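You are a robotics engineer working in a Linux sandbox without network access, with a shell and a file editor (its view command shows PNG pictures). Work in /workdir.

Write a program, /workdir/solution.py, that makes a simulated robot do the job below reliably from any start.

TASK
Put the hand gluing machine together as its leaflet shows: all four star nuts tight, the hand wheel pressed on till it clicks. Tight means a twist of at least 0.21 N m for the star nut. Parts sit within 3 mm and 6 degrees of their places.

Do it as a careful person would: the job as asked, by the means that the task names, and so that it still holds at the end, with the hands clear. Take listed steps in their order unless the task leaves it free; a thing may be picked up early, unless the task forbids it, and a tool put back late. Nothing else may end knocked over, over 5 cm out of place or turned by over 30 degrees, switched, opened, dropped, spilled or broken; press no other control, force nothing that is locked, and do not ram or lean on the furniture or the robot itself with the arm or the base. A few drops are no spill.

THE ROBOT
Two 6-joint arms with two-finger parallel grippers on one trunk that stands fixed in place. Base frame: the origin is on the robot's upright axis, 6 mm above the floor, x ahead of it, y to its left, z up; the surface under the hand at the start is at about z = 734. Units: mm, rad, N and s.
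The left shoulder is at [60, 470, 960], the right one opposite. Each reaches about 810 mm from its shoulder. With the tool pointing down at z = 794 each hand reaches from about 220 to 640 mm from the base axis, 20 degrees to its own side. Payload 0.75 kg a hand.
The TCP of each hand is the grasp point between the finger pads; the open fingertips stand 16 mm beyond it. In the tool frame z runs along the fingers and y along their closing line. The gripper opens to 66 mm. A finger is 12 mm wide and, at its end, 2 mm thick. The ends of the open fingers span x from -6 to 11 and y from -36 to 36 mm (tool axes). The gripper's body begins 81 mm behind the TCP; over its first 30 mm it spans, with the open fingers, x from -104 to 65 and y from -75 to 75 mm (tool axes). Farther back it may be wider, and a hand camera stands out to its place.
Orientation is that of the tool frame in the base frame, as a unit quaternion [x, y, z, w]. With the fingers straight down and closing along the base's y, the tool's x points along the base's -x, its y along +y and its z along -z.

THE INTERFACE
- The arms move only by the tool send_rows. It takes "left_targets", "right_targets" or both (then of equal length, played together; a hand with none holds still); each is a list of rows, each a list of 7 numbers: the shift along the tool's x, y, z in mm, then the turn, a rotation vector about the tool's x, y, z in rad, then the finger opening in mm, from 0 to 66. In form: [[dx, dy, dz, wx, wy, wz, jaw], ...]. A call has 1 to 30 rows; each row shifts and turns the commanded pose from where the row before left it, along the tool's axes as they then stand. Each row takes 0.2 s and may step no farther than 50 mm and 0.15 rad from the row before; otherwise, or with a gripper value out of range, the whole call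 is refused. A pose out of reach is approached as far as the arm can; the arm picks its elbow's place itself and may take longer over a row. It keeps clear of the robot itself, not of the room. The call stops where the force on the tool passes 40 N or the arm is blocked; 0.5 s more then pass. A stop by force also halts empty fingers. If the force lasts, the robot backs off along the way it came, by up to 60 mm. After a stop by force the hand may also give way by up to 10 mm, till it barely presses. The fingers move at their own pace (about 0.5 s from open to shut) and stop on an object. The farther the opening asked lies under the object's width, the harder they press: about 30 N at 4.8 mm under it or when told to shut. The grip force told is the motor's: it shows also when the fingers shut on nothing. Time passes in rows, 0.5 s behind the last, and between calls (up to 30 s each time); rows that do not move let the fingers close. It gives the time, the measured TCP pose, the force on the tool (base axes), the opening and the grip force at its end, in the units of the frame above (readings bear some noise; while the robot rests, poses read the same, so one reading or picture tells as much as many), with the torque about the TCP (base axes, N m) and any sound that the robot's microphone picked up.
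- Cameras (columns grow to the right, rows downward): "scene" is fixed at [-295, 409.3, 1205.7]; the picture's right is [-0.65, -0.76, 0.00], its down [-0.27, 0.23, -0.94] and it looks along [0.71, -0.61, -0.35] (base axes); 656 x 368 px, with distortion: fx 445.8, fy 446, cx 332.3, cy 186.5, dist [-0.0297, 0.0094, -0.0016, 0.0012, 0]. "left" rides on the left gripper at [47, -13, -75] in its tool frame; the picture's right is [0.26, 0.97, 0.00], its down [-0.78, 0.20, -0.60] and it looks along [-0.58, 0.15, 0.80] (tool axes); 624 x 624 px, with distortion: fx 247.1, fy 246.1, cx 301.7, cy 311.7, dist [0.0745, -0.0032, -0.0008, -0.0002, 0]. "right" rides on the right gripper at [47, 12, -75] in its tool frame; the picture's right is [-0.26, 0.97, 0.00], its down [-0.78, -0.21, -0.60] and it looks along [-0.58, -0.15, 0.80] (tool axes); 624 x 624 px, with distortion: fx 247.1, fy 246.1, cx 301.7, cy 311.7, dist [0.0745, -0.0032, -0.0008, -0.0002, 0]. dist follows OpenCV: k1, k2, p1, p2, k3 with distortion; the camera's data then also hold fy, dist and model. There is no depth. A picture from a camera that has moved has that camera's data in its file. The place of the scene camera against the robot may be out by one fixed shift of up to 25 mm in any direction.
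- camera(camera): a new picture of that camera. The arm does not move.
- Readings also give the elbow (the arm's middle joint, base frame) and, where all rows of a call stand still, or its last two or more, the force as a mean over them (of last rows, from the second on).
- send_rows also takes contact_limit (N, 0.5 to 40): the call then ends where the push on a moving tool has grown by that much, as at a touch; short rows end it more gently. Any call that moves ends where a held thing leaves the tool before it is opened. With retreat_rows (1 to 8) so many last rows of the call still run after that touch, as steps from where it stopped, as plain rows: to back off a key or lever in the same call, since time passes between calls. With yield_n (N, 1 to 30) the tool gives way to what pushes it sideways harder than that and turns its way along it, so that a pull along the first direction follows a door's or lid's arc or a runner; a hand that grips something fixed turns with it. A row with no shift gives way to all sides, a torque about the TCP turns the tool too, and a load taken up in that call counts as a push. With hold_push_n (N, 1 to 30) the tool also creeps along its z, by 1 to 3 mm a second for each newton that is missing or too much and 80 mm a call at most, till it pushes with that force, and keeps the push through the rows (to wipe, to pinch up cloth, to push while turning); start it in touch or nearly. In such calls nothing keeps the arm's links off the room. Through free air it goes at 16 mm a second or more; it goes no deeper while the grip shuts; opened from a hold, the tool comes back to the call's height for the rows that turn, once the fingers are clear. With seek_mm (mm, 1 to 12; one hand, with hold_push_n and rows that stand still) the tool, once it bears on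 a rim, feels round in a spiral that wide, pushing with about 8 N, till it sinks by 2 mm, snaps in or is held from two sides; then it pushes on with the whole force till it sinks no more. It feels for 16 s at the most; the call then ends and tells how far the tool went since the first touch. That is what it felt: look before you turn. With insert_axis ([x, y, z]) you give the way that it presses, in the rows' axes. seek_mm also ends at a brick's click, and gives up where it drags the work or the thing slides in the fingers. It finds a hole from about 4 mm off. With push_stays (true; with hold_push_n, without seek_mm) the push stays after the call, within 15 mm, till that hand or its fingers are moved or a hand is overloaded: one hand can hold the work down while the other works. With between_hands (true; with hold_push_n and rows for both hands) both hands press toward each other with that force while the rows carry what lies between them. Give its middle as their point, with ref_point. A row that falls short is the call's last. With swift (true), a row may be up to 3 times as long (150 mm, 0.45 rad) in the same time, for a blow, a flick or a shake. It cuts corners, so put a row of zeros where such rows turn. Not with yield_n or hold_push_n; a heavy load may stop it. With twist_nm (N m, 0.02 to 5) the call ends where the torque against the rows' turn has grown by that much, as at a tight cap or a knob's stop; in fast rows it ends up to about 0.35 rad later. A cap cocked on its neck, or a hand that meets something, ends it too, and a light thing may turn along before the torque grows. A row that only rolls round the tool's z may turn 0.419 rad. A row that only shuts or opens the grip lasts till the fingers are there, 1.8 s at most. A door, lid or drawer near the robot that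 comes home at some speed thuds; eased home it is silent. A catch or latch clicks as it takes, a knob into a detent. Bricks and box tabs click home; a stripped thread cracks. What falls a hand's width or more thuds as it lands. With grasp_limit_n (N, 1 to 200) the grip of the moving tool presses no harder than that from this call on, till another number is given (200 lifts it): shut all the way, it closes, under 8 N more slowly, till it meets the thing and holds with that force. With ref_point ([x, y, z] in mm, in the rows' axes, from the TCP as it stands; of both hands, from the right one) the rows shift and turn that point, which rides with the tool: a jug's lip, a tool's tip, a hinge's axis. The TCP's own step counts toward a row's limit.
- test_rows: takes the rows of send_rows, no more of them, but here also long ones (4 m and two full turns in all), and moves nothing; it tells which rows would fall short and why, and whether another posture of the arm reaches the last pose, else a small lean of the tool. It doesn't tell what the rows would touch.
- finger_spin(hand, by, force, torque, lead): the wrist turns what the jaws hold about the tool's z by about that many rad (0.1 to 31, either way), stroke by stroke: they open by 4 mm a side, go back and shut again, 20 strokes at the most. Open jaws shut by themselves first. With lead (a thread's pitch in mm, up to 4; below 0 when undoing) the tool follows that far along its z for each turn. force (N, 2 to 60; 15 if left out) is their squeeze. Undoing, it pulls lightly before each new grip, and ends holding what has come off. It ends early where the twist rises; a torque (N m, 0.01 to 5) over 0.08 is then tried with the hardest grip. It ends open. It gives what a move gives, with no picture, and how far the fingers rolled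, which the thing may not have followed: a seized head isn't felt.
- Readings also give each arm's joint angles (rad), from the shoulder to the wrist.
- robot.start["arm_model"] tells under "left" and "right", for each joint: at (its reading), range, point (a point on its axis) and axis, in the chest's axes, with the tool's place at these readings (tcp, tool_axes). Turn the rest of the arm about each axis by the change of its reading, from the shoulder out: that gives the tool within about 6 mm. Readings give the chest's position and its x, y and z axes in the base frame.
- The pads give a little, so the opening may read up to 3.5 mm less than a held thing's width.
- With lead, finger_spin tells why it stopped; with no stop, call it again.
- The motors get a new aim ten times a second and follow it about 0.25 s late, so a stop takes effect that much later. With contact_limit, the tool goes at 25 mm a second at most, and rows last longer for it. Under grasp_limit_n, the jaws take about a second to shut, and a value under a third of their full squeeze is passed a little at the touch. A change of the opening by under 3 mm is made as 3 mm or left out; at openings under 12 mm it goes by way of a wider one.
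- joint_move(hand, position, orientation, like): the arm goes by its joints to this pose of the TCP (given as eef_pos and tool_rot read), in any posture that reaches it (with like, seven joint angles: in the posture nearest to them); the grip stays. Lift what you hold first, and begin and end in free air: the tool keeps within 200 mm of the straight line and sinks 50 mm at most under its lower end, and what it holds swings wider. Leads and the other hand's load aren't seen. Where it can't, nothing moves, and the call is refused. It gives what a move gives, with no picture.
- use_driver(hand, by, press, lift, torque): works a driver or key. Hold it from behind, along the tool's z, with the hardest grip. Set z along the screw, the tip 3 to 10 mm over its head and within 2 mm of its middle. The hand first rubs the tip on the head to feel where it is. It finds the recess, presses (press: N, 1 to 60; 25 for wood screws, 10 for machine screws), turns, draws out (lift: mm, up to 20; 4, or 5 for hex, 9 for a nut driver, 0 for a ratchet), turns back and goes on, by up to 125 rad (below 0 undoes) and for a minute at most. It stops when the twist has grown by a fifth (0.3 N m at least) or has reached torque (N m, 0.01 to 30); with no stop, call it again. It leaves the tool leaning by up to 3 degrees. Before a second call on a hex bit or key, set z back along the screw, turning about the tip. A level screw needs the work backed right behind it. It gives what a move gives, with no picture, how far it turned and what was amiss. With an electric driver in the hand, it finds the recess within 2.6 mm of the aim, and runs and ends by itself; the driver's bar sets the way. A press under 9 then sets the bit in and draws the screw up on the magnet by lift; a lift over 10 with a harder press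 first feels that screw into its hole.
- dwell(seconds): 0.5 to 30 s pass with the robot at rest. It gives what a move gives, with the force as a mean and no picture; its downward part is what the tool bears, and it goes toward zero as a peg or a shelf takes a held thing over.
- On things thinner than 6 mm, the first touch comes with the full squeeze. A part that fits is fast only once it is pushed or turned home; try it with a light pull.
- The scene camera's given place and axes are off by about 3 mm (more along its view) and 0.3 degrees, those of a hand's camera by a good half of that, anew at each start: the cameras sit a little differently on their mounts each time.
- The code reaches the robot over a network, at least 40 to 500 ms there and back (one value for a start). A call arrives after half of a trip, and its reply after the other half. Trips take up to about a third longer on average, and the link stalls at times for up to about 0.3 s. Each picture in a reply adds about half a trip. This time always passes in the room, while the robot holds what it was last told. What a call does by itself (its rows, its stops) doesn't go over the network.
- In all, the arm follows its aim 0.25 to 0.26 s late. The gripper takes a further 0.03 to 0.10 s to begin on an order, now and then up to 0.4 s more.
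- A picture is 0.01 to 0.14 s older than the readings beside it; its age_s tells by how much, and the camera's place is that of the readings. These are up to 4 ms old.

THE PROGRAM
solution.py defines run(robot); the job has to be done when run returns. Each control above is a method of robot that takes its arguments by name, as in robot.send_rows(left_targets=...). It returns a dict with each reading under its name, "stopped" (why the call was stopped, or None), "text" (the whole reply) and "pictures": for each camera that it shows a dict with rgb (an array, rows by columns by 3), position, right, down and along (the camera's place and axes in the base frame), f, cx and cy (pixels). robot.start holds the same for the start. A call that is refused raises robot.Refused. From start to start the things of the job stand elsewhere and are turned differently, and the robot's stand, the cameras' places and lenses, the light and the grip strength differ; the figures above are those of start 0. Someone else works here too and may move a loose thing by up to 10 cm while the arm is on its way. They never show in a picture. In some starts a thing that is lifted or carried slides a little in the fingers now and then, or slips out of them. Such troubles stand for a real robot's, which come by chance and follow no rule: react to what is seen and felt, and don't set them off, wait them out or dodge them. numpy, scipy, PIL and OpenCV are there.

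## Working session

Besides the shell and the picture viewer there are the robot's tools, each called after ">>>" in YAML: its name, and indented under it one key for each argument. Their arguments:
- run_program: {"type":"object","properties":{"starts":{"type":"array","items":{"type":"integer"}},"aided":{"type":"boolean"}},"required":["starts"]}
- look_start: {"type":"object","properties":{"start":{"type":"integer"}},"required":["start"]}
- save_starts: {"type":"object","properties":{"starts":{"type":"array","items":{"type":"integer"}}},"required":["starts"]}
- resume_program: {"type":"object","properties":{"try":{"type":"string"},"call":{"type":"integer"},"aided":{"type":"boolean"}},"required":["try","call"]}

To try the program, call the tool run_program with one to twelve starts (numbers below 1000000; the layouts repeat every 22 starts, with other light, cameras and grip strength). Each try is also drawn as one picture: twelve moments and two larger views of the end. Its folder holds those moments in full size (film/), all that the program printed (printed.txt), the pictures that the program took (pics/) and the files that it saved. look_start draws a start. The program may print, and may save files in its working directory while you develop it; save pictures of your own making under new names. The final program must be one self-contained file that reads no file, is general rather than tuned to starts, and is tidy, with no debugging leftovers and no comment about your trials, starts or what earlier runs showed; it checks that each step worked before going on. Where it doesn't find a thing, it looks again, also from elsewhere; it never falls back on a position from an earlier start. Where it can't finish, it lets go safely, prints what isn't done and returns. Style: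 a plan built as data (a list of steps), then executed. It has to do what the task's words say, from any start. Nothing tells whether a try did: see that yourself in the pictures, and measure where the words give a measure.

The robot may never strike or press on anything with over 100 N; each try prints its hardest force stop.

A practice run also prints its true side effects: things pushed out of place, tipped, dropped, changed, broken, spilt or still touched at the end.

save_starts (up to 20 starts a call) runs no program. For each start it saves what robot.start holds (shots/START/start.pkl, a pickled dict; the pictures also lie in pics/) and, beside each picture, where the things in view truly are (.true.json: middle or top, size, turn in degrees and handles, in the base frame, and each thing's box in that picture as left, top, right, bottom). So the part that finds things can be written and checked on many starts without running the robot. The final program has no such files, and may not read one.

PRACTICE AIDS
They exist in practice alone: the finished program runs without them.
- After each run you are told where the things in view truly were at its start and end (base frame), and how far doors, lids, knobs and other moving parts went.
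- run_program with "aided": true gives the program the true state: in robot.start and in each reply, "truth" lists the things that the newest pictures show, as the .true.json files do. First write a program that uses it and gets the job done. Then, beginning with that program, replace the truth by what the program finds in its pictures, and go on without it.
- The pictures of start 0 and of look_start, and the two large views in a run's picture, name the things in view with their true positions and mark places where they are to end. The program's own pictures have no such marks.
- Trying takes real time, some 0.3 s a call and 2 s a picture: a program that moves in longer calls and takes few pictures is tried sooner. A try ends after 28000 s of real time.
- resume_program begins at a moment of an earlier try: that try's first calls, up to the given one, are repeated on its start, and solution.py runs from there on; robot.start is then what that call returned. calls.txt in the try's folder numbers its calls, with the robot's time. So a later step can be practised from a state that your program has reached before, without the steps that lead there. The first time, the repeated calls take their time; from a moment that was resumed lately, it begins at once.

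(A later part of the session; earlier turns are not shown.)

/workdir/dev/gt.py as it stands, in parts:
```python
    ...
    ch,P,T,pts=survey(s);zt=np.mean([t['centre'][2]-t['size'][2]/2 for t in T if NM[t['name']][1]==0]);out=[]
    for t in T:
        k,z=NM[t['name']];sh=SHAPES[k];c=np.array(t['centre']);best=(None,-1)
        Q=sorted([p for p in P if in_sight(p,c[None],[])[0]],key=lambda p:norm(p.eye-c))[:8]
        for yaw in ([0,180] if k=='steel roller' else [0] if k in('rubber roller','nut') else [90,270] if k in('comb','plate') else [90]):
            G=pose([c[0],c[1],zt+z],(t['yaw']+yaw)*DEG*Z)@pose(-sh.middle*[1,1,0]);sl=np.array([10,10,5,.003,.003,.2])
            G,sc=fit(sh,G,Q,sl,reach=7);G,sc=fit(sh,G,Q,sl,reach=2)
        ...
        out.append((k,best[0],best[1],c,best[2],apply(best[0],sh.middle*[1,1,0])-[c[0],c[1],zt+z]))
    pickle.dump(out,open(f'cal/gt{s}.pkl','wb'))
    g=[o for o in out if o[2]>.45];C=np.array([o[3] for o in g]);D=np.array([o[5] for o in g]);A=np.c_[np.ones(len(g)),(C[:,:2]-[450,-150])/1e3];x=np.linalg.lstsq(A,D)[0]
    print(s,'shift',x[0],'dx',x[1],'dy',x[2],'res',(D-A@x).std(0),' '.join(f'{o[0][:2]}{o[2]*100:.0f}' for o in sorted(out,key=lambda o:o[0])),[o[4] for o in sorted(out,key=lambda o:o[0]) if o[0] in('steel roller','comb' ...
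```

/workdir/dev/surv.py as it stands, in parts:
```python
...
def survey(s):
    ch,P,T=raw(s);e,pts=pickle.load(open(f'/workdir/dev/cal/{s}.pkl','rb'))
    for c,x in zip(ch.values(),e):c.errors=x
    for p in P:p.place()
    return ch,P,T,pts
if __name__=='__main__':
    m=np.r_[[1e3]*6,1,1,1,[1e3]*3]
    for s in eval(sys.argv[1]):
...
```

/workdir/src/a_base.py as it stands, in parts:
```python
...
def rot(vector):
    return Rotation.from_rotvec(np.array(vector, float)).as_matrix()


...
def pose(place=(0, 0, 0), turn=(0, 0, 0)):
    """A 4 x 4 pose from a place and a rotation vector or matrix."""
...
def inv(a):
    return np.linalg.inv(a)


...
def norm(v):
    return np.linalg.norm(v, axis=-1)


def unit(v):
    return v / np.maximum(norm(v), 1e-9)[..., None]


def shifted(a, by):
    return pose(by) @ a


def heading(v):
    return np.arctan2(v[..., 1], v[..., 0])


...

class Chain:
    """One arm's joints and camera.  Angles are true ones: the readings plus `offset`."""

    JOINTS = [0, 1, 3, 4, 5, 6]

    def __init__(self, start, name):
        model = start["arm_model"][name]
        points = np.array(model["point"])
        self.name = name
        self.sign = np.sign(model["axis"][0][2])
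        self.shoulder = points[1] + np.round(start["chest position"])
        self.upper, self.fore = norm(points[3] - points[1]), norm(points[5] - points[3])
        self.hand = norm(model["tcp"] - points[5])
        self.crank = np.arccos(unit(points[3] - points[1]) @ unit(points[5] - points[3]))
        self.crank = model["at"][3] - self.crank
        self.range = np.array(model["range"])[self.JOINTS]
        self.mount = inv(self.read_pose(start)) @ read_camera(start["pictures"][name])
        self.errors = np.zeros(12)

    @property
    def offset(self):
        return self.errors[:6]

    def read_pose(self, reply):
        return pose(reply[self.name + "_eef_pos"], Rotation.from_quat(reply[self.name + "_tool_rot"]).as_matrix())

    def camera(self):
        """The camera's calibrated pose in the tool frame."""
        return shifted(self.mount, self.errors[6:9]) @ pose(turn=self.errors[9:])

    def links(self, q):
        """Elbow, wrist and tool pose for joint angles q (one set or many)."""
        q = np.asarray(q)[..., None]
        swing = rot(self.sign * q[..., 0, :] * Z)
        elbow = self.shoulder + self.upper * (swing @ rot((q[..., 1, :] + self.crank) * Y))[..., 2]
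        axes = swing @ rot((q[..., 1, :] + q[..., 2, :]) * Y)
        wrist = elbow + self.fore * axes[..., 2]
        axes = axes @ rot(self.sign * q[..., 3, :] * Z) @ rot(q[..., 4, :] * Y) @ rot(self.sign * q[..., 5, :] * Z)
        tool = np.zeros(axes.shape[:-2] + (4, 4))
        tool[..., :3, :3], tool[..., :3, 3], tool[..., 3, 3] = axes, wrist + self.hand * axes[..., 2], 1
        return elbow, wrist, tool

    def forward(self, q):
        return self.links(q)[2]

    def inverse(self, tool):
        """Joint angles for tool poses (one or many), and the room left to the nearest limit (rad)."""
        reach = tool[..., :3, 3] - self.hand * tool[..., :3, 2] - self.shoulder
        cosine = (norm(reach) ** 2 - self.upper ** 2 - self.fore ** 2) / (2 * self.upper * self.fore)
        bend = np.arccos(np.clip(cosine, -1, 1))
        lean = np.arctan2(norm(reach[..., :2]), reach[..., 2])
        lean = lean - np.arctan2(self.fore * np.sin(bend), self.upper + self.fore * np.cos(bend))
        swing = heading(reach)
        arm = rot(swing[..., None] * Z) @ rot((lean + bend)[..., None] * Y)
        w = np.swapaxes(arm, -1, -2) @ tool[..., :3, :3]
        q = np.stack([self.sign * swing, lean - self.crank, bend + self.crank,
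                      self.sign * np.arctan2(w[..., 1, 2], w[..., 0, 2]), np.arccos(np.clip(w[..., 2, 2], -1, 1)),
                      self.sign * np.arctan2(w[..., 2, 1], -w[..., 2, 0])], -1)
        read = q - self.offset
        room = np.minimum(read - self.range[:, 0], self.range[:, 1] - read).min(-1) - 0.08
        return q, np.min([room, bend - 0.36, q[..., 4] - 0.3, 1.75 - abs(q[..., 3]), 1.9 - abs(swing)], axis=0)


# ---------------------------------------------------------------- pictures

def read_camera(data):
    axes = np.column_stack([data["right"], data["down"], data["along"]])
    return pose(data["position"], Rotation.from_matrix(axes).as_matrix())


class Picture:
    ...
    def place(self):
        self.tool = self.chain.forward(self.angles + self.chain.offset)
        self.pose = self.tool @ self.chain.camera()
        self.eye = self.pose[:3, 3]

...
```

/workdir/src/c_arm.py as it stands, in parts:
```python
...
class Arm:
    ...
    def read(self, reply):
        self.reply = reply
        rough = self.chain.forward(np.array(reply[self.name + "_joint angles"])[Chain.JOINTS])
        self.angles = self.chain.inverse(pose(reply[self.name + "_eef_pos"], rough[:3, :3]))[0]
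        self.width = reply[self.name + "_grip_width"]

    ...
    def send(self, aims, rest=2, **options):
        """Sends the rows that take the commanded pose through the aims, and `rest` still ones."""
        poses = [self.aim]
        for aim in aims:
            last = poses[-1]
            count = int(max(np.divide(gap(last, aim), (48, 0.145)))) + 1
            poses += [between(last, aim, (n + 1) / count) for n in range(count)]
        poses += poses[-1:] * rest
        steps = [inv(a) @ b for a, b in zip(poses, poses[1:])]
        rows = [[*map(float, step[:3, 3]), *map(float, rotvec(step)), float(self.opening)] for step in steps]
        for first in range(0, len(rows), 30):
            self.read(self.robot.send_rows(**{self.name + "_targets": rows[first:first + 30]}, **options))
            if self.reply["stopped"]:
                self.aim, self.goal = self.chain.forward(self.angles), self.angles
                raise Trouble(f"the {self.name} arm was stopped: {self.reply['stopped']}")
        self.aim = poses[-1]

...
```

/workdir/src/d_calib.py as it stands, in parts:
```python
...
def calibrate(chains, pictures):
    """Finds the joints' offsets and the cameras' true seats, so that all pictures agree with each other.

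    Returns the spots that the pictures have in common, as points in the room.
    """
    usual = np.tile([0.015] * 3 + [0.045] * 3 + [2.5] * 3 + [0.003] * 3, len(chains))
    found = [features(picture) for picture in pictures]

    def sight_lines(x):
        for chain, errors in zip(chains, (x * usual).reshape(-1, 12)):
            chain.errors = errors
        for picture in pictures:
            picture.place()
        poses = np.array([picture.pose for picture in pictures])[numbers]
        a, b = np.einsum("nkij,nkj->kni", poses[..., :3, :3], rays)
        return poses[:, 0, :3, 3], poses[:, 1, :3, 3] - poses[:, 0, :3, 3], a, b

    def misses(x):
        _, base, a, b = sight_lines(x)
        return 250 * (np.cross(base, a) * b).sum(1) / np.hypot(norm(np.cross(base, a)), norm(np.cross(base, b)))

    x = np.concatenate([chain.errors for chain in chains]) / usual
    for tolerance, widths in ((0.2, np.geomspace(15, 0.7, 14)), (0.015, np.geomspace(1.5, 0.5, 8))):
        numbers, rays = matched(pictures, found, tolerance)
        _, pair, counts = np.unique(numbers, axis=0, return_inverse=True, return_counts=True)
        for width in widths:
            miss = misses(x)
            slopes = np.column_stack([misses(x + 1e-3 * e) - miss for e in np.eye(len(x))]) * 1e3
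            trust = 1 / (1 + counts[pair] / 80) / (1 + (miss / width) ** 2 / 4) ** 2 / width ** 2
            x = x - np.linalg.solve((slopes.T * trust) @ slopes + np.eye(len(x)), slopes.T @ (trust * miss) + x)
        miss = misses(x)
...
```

```bash
cd /workdir; mkdir -p old && cp -r src old/src1 && python3 - <<'E'
s=open('src/a_base.py').read()
a=s.index('class Chain:');b=s.index('# ---------------------------------------------------------------- pictures')
s=s[:a]+'''class Chain:
    """One arm's joints and camera, corrected by the errors that calibration finds."""

    JOINTS = [0, 1, 3, 4, 5, 6]

    def __init__(self, start, name):
        model = start["arm_model"][name]
        points = np.array(model["point"])
        self.sign = np.sign(model["axis"][0][2])
        self.shoulder = points[1] + np.round(start["chest position"])
        self.upper, self.fore = norm(points[3] - points[1]), norm(points[5] - points[3])
        self.hand = norm(model["tcp"] - points[5])
        self.crank = model["at"][3] - np.arccos(unit(points[3] - points[1]) @ unit(points[5] - points[3]))
        self.range = np.array(model["range"])[self.JOINTS]
        self.mount = inv(read_tool(start, name)) @ read_camera(start["pictures"][name])
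        self.correct(np.zeros(18))

    def correct(self, errors):
        """Takes the six joints' offsets, then shift and turn of the camera, then those of the arm's foot."""
        self.errors, self.offset = errors, errors[:6]
        self.camera = shifted(self.mount, errors[6:9]) @ pose(turn=errors[9:12])
        self.foot = pose(self.shoulder + errors[12:15], errors[15:])

    def links(self, q):
        """Elbow, wrist and tool pose for joint readings q (one set or many)."""
        q = (q + self.offset)[..., None]
        swing = self.foot[:3, :3] @ rot(self.sign * q[..., 0, :] * Z)
        elbow = self.foot[:3, 3] + self.upper * (swing @ rot((q[..., 1, :] + self.crank) * Y))[..., 2]
        axes = swing @ rot((q[..., 1, :] + q[..., 2, :]) * Y)
        wrist = elbow + self.fore * axes[..., 2]
        axes = axes @ rot(self.sign * q[..., 3, :] * Z) @ rot(q[..., 4, :] * Y) @ rot(self.sign * q[..., 5, :] * Z)
        tool = np.zeros(axes.shape[:-2] + (4, 4))
        tool[..., :3, :3], tool[..., :3, 3], tool[..., 3, 3] = axes, wrist + self.hand * axes[..., 2], 1
        return elbow, wrist, tool

    def forward(self, q):
        return self.links(q)[2]

    def inverse(self, tool):
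        """Joint readings for tool poses (one or many), and the room left to the nearest limit (rad)."""
        tool = inv(self.foot) @ tool
        reach = tool[..., :3, 3] - self.hand * tool[..., :3, 2]
        cosine = (norm(reach) ** 2 - self.upper ** 2 - self.fore ** 2) / (2 * self.upper * self.fore)
        bend = np.arccos(np.clip(cosine, -1, 1))
        lean = np.arctan2(norm(reach[..., :2]), reach[..., 2])
        lean = lean - np.arctan2(self.fore * np.sin(bend), self.upper + self.fore * np.cos(bend))
        swing = heading(reach)
        arm = rot(swing[..., None] * Z) @ rot((lean + bend)[..., None] * Y)
        w = np.swapaxes(arm, -1, -2) @ tool[..., :3, :3]
        q = np.stack([self.sign * swing, lean - self.crank, bend + self.crank,
                      self.sign * np.arctan2(w[..., 1, 2], w[..., 0, 2]), np.arccos(np.clip(w[..., 2, 2], -1, 1)),
                      self.sign * np.arctan2(w[..., 2, 1], -w[..., 2, 0])], -1) - self.offset
        room = np.minimum(q - self.range[:, 0], self.range[:, 1] - q).min(-1) - 0.08
        return q, np.min([room, bend - 0.36, q[..., 4] - 0.3, 1.75 - abs(q[..., 3]), 1.9 - abs(swing)], axis=0)


def read_tool(reply, name):
    return pose(reply[name + "_eef_pos"], Rotation.from_quat(reply[name + "_tool_rot"]).as_matrix())


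'''+s[b:]
s=s.replace("self.chain.forward(self.angles + self.chain.offset)","self.chain.forward(self.angles)").replace("self.chain.camera()","self.chain.camera")
open('src/a_base.py','w').write(s)
s=open('src/d_calib.py').read()
s=s.replace("[0.003] * 3, len(chains))","[0.003] * 3 + [2.5] * 3 + [0.005] * 3, len(chains))").replace("reshape(-1, 12)","reshape(len(chains), -1)").replace("chain.errors = errors","chain.correct(errors)").replace("[0.015] * 3","[0.008] * 3").replace("np.geomspace(1.5, 0.5, 8)","np.geomspace(1.5, 0.5, 12)")
open('src/d_calib.py','w').write(s)
s=open('dev/surv.py').read()
s=s.replace("c.errors=x","c.correct(x)").replace("[1e3]*3]","[1e3]*3,1,1,1,[1e3]*3]")
open('dev/surv.py','w').write(s)
s=open('dev/gt.py').read()
s=s.replace("    for t in T:\n","    off=np.zeros(3)\n    for t in T:\n").replace("G=pose([c[0],c[1],zt+z],","G=pose(off+[c[0],c[1],zt+z],").replace("    pickle.dump(out","        off=np.median([o[5] for o in out],0)\n    pickle.dump(out").replace(",[o[4] for o in sorted(out,key=lambda o:o[0]) if o[0] in('steel roller','comb','plate')])",")").replace("' '.join(f'{o[0][:2]}{o[2]*100:.0f}' for o in sorted(out,key=lambda o:o[0]))","'%.3f'%np.mean([o[2] for o in out]),[(o[0],round(float(o[2]),2)) for o in out if o[2]<.5]")
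open('dev/gt.py','w').write(s)
E
cd dev; export OMP_NUM_THREADS=1; (python3 surv.py "range(0,22,2)" >/tmp/a.txt; python3 gt.py "range(0,22,2)") & (python3 surv.py "range(1,22,2)" >/dev/null; python3 gt.py "range(1,22,2)"); wait; head -4 /tmp/a.txt
```

```text
1 shift [ 3.4  0.2 -3.2] dx [-0.8  1.2 -4.5] dy [-1.4 -0.2 -0.1] res [0.2 0.2 0.6] 0.702 []
3 shift [ 4.5  7.9 -0.1] dx [ 1.9  7.6 -3.3] dy [-7.3  2.4 -7.1] res [0.3 0.3 0.4] 0.664 []
5 shift [ 3.  -1.2 -1.5] dx [ 1.8  2.  -1.7] dy [0.2 0.6 0.4] res [0.2 0.3 0.6] 0.701 []
7 shift [ 4.1 -1.1  0.6] dx [ 1.3 -6.   2.3] dy [7.6 1.1 0. ] res [0.3 0.3 0.6] 0.684 []
9 shift [-6.5 -5.   2. ] dx [ 1.  -7.8  4.1] dy [ 7.4 -0.3 -1.8] res [0.1 0.3 0.4] 0.729 []
11 shift [ 1.9 -4.4 -0.6] dx [ 0.5 -4.3  0.4] dy [5.7 1.9 1.5] res [0.3 0.3 0.6] 0.747 []
13 shift [ 1.   3.2 -2.2] dx [ 1.   9.1 -4.3] dy [-7.7  0.7  0.3] res [0.6 0.3 0.7] 0.669 []
15 shift [0.5 0.3 2.5] dx [1.7 2.5 6.5] dy [-0.6  0.2 -2.9] res [0.3 0.4 0.7] 0.741 []
17 shift [3.3 4.8 1.2] dx [-0.1 10.   1.9] dy [-8.7 -0.2 -1.7] res [0.4 0.3 0.3] 0.750 []
19 shift [-0.8  1.8 -1.8] dx [ 1.5  3.7 -3.1] dy [-2.   1.1 -1. ] res [0.3 0.3 0.4] 0.741 []
21 shift [ 3.4 -7.2  1.3] dx [  1.6 -12.4   5.9] dy [12.1 -0.5 -0.4] res [0.3 0.3 0.3] 0.679 []
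0 shift [1.4 2.5 1.2] dx [2.  5.3 3.3] dy [-2.8  1.1 -0.1] res [0.3 0.4 0.6] 0.705 []
2 shift [2.4 1.7 0.6] dx [ 0.5  5.3 -1. ] dy [-4.9 -0.1 -0.6] res [0.3 0.4 0.3] 0.719 []
4 shift [ 2.6 -1.5  1.3] dx [0.4 0.8 5.8] dy [2.  0.5 1. ] res [0.3 0.3 0.5] 0.705 []
6 shift [ 3.1 -3.9 -1.9] dx [-0.8 -9.8  0.1] dy [9.8 0.  0.8] res [0.4 0.3 0.6] 0.734 []
8 shift [2.3 1.4 1.4] dx [-0.7  5.2  3.8] dy [-3.1 -0.5 -1.1] res [0.3 0.2 0.5] 0.663 []
10 shift [-2.3 -5.6  0. ] dx [  0.1 -10.3  -0.5] dy [12.4  0.7  0.9] res [0.4 0.3 0.4] 0.726 []
12 shift [ 0.2  0.  -1.8] dx [ 0.3  3.6 -2.3] dy [-2.5  0.  -0.3] res [0.3 0.3 0.6] 0.697 []
14 shift [ 5.1 -4.5  3.4] dx [ 0.5 -8.7  6.8] dy [ 9.6 -0.1 -0.8] res [0.3 0.3 0.4] 0.714 []
16 shift [-2.3 -0.4 -0.6] dx [ 1.8 -5.1 -4.1] dy [ 6.4  0.2 -2.2] res [0.4 0.4 0.6] 0.723 []
18 shift [4.3 1.3 0.7] dx [0.  8.8 3.8] dy [-3.7  0.1 -1.2] res [0.3 0.4 0.8] 0.646 [('steel roller', 0.46), ('comb', 0.37)]
20 shift [ 5.6 -1.2  0.6] dx [ 0.1 -4.7  3.1] dy [ 5.3  0.6 -1.2] res [0.3 0.3 0.3] 0.739 []
0 6s 4931 0.16 [142 146 150 153] 6.8 -0.1 -3.9 -43.0 9.8 29.9 -0.1 0.8 -1.5 -2.4 0.2 -0.1 -0.2 -1.0 0.0 -0.1 -0.2 -2.7 | 5.2 -2.8 -1.7 -14.8 -7.2 -17.0 -1.2 0.8 1.1 -0.2 0.9 0.5 0.2 1.0 -0.0 0.0 0.2 2.0
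2 6s 6118 0.14 [132 166 178 187] 5.1 -0.4 8.0 -37.2 -10.7 32.3 -4.3 2.1 1.1 2.6 -0.7 -0.8 0.3 -1.0 0.7 -0.6 -1.6 -2.0 | 8.5 0.2 -6.8 -21.3 -12.6 35.0 1.6 -0.9 -2.8 -0.0 3.4 2.8 -0.3 1.0 -0.7 -2.2 1.6 3.3
4 7s 5355 0.13 [114 179 186 199] -0.8 -4.7 0.9 5.3 -5.0 12.9 -0.1 1.4 -1.2 1.0 2.2 1.4 1.3 -0.8 0.6 1.3 -0.0 0.3 | 11.3 -3.3 -3.1 -51.4 -4.8 -26.3 1.6 -0.0 -2.1 -0.1 3.2 2.3 -1.2 0.8 -0.6 -3.5 0.0 4.4
6 6s 5367 0.15 [ 84 127 175 180] 3.0 2.6 5.2 15.5 -62.7 -16.5 -3.2 3.0 2.0 -1.5 0.9 0.6 -1.5 0.6 0.2 -2.7 -0.8 -1.2 | -11.8 -0.3 5.5 18.8 -1.5 -47.0 0.2 0.8 -0.3 -3.9 -0.2 -0.5 1.5 -0.6 -0.2 1.8 0.8 -4.6
```

```bash
cd /workdir && ls -la . src dev | head -100 && cat src/a_base.py
```

```text
.:
total 40
drwxr-xr-x  9 agent agent 4096 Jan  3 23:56 .
drwxr-xr-x 22 root  root  4096 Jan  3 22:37 ..
drwxr-xr-x  4 agent agent 4096 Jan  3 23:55 dev
drwxr-xr-x  3 agent agent 4096 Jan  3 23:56 old
drwxr-xr-x  2 agent agent 4096 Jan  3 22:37 pics
drwxr-xr-x 32 agent agent 4096 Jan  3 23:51 runs
drwxr-xr-x 27 agent agent 4096 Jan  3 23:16 shots
-rw-r--r--  1 agent agent 1350 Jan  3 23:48 solution.py
drwxr-xr-x  3 agent agent 4096 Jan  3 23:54 src
drwxr-xr-x  3 agent agent 4096 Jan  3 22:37 start0

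dev:
total 5852
drwxr-xr-x 4 agent agent    4096 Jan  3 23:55 .
drwxr-xr-x 9 agent agent    4096 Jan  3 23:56 ..
drwxr-xr-x 2 agent agent    4096 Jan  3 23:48 __pycache__
drwxr-xr-x 2 agent agent    4096 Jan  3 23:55 cal
-rw-r--r-- 1 agent agent     388 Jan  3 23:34 cal2.pkl
-rw-r--r-- 1 agent agent    1455 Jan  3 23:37 cal2.py
-rw-r--r-- 1 agent agent    1033 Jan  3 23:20 cam.py
-rw-r--r-- 1 agent agent    3665 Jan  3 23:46 design.py
-rw-r--r-- 1 agent agent  344751 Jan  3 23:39 frame2.pkl
-rw-r--r-- 1 agent agent    1695 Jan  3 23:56 gt.py
-rw-r--r-- 1 agent agent    2073 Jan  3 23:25 kfit.py
-rw-r--r-- 1 agent agent    1161 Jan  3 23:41 lagfit.py
-rw-r--r-- 1 agent agent 3563690 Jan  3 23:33 leaflet.png
-rw-r--r-- 1 agent agent    5557 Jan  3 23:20 lib0.py
-rw-r--r-- 1 agent agent    1273 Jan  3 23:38 m1.py
-rw-r--r-- 1 agent agent    3812 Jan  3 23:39 m2.py
-rw-r--r-- 1 agent agent    3571 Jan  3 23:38 mfit.py
-rw-r--r-- 1 agent agent     606 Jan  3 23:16 mont.py
-rw-r--r-- 1 agent agent    1303 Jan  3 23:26 ortho.py
-rw-r--r-- 1 agent agent     265 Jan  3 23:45 plat.py
-rw-r--r-- 1 agent agent   16224 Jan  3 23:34 poses2_0.pkl
-rw-r--r-- 1 agent agent   16224 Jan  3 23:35 poses2_1.pkl
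-rw-r--r-- 1 agent agent   16224 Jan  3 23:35 poses2_2.pkl
-rw-r--r-- 1 agent agent   16224 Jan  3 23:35 poses2_4.pkl
-rw-r--r-- 1 agent agent   16224 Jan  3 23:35 poses2_7.pkl
-rw-r--r-- 1 agent agent     782 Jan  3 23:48 rec.py
-rw-r--r-- 1 agent agent 1871664 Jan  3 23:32 s2.pkl
-rw-r--r-- 1 agent agent    5209 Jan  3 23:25 sfm.py
-rw-r--r-- 1 agent agent     506 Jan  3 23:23 sheet.py
-rw-r--r-- 1 agent agent    1288 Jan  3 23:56 surv.py
-rw-r--r-- 1 agent agent     818 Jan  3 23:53 t1.py
-rw-r--r-- 1 agent agent    2545 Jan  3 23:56 t2.py
-rw-r--r-- 1 agent agent    2912 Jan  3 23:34 tcal.py
-rw-r--r-- 1 agent agent    2213 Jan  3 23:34 tcal2.py
-rw-r--r-- 1 agent agent     799 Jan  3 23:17 truths.py
-rw-r--r-- 1 agent agent    1144 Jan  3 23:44 tservo.py

src:
total 44
drwxr-xr-x 3 agent agent  4096 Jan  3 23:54 .
drwxr-xr-x 9 agent agent  4096 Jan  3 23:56 ..
drwxr-xr-x 2 agent agent  4096 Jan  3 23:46 __pycache__
-rw-r--r-- 1 agent agent  8124 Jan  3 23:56 a_base.py
-rw-r--r-- 1 agent agent 10541 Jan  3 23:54 b_geom.py
-rw-r--r-- 1 agent agent  3613 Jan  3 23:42 c_arm.py
-rw-r--r-- 1 agent agent  3965 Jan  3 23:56 d_calib.py
-rw-r--r-- 1 agent agent  3118 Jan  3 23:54 e_models.py
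"""Puts the hand gluing machine together, step by step as its leaflet shows.

The arms first calibrate themselves on their own pictures.  Every thing is then found and
measured by fitting a model of it to the pictures, and the steps of PLAN are carried out,
each one checked before the next begins.  Units: mm, rad, N, s.
"""
import functools
import itertools
from dataclasses import dataclass

import cv2
import numpy as np
from scipy.optimize import least_squares
from scipy.spatial import ConvexHull
from scipy.spatial.transform import Rotation

X, Y, Z = np.eye(3)
DEG = np.pi / 180
OPEN = 66.0


class Trouble(Exception):
    """Something did not go as planned; the step may be tried again."""


# ---------------------------------------------------------------- poses

def rot(vector):
    return Rotation.from_rotvec(np.array(vector, float)).as_matrix()


def rotvec(matrix):
    return Rotation.from_matrix(matrix[..., :3, :3].copy()).as_rotvec()


def pose(place=(0, 0, 0), turn=(0, 0, 0)):
    """A 4 x 4 pose from a place and a rotation vector or matrix."""
    turn = np.asarray(turn, float)
    result = np.eye(4)
    result[:3, :3] = turn if turn.ndim == 2 else rot(turn)
    result[:3, 3] = place
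    return result


def inv(a):
    return np.linalg.inv(a)


def apply(a, points):
    return np.asarray(points) @ a[:3, :3].T + a[:3, 3]


def norm(v):
    return np.linalg.norm(v, axis=-1)


def unit(v):
    return v / np.maximum(norm(v), 1e-9)[..., None]


def shifted(a, by):
    return pose(by) @ a


def heading(v):
    return np.arctan2(v[..., 1], v[..., 0])


def wrap(angle):
    return (angle + np.pi) % (2 * np.pi) - np.pi


def between(a, b, share):
    """The pose that share of the way from a to b."""
    return pose(a[:3, 3] + share * (b[:3, 3] - a[:3, 3]), a[:3, :3] @ rot(share * rotvec(inv(a) @ b)))


def gap(a, b):
    """Distance and angle between two poses."""
    return norm(a[:3, 3] - b[:3, 3]), norm(rotvec(inv(a) @ b))


def pointing_down(yaw, pitch=0.0, roll=0.0):
    """Tool axes: fingers down, turned by yaw, then swung forward by pitch and sideways by roll."""
    return rot(yaw * Z) @ rot(-pitch * Y) @ rot(roll * X) @ np.diag([-1.0, 1, -1])


# ---------------------------------------------------------------- kinematics

class Chain:
    """One arm's joints and camera, corrected by the errors that calibration finds."""

    JOINTS = [0, 1, 3, 4, 5, 6]

    def __init__(self, start, name):
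        model = start["arm_model"][name]
        points = np.array(model["point"])
        self.sign = np.sign(model["axis"][0][2])
        self.shoulder = points[1] + np.round(start["chest position"])
        self.upper, self.fore = norm(points[3] - points[1]), norm(points[5] - points[3])
        self.hand = norm(model["tcp"] - points[5])
        self.crank = model["at"][3] - np.arccos(unit(points[3] - points[1]) @ unit(points[5] - points[3]))
        self.range = np.array(model["range"])[self.JOINTS]
        self.mount = inv(read_tool(start, name)) @ read_camera(start["pictures"][name])
        self.correct(np.zeros(18))

    def correct(self, errors):
        """Takes the six joints' offsets, then shift and turn of the camera, then those of the arm's foot."""
        self.errors, self.offset = errors, errors[:6]
        self.camera = shifted(self.mount, errors[6:9]) @ pose(turn=errors[9:12])
        self.foot = pose(self.shoulder + errors[12:15], errors[15:])

    def links(self, q):
        """Elbow, wrist and tool pose for joint readings q (one set or many)."""
        q = (q + self.offset)[..., None]
        swing = self.foot[:3, :3] @ rot(self.sign * q[..., 0, :] * Z)
        elbow = self.foot[:3, 3] + self.upper * (swing @ rot((q[..., 1, :] + self.crank) * Y))[..., 2]
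        axes = swing @ rot((q[..., 1, :] + q[..., 2, :]) * Y)
        wrist = elbow + self.fore * axes[..., 2]
        axes = axes @ rot(self.sign * q[..., 3, :] * Z) @ rot(q[..., 4, :] * Y) @ rot(self.sign * q[..., 5, :] * Z)
        tool = np.zeros(axes.shape[:-2] + (4, 4))
        tool[..., :3, :3], tool[..., :3, 3], tool[..., 3, 3] = axes, wrist + self.hand * axes[..., 2], 1
        return elbow, wrist, tool

    def forward(self, q):
        return self.links(q)[2]

    def inverse(self, tool):
        """Joint readings for tool poses (one or many), and the room left to the nearest limit (rad)."""
        tool = inv(self.foot) @ tool
        reach = tool[..., :3, 3] - self.hand * tool[..., :3, 2]
        cosine = (norm(reach) ** 2 - self.upper ** 2 - self.fore ** 2) / (2 * self.upper * self.fore)
        bend = np.arccos(np.clip(cosine, -1, 1))
        lean = np.arctan2(norm(reach[..., :2]), reach[..., 2])
        lean = lean - np.arctan2(self.fore * np.sin(bend), self.upper + self.fore * np.cos(bend))
        swing = heading(reach)
        arm = rot(swing[..., None] * Z) @ rot((lean + bend)[..., None] * Y)
        w = np.swapaxes(arm, -1, -2) @ tool[..., :3, :3]
        q = np.stack([self.sign * swing, lean - self.crank, bend + self.crank,
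                      self.sign * np.arctan2(w[..., 1, 2], w[..., 0, 2]), np.arccos(np.clip(w[..., 2, 2], -1, 1)),
                      self.sign * np.arctan2(w[..., 2, 1], -w[..., 2, 0])], -1) - self.offset
        room = np.minimum(q - self.range[:, 0], self.range[:, 1] - q).min(-1) - 0.08
        return q, np.min([room, bend - 0.36, q[..., 4] - 0.3, 1.75 - abs(q[..., 3]), 1.9 - abs(swing)], axis=0)


def read_tool(reply, name):
    return pose(reply[name + "_eef_pos"], Rotation.from_quat(reply[name + "_tool_rot"]).as_matrix())


# ---------------------------------------------------------------- pictures

def read_camera(data):
    axes = np.column_stack([data["right"], data["down"], data["along"]])
    return pose(data["position"], Rotation.from_matrix(axes).as_matrix())


class Picture:
    """A hand camera's picture, with the posture and the opening at which it was taken."""

    def __init__(self, data, chain, angles, opening):
        self.rgb = np.ascontiguousarray(data["rgb"])
        self.focal, self.middle = np.array([data["f"], data["fy"]]), np.array([data["cx"], data["cy"]])
        self.dist = np.array(data["dist"], float)
        self.chain, self.angles, self.opening = chain, angles, opening
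        self.place()

    def place(self):
        self.tool = self.chain.forward(self.angles)
        self.pose = self.tool @ self.chain.camera
        self.eye = self.pose[:3, 3]

    def project(self, points):
        """Pixels of points; those far out of view come out at (-99, -99)."""
        local = (points - self.eye) @ self.pose[:3, :3]
        depth = np.maximum(local[..., 2], 1e-3)
        x, y = local[..., 0] / depth, local[..., 1] / depth
        k1, k2, p1, p2 = self.dist[:4]
        r = x * x + y * y
        gain = 1 + r * (k1 + r * k2)
        pixels = np.stack([x * gain + 2 * p1 * x * y + p2 * (r + 2 * x * x),
                           y * gain + 2 * p2 * x * y + p1 * (r + 2 * y * y)], -1) * self.focal + self.middle
        return np.where((r < 4)[..., None], pixels, -99)

    def inside(self, pixels, border=3):
        return ((pixels > border) & (pixels < np.array(self.rgb.shape[1::-1]) - 1 - border)).all(-1)

    def gradients(self):
        """Colour gradients along columns and rows, with dark tones stretched."""
        tones = cv2.GaussianBlur(20 * np.sqrt(self.rgb.astype(np.float32) + 10), (0, 0), 0.6)
        return [cv2.Scharr(tones, -1, dx, 1 - dx) / 32 for dx in (1, 0)]

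    def rays(self, pixels):
        """Unit directions of pixels in the camera's own axes."""
        matrix = np.array([[self.focal[0], 0, self.middle[0]], [0, self.focal[1], self.middle[1]], [0, 0, 1]])
        flat = cv2.undistortPointsIter(np.array(pixels, float).reshape(-1, 1, 2), matrix, self.dist,
                                       None, None, (cv2.TERM_CRITERIA_COUNT, 30, 0))[:, 0]
        return unit(np.column_stack([flat, np.ones(len(flat))]))


def sample(image, pixels):
    """The image's values at a two-dimensional array of pixels."""
    return cv2.remap(image, pixels.astype(np.float32), None, cv2.INTER_LINEAR)
```

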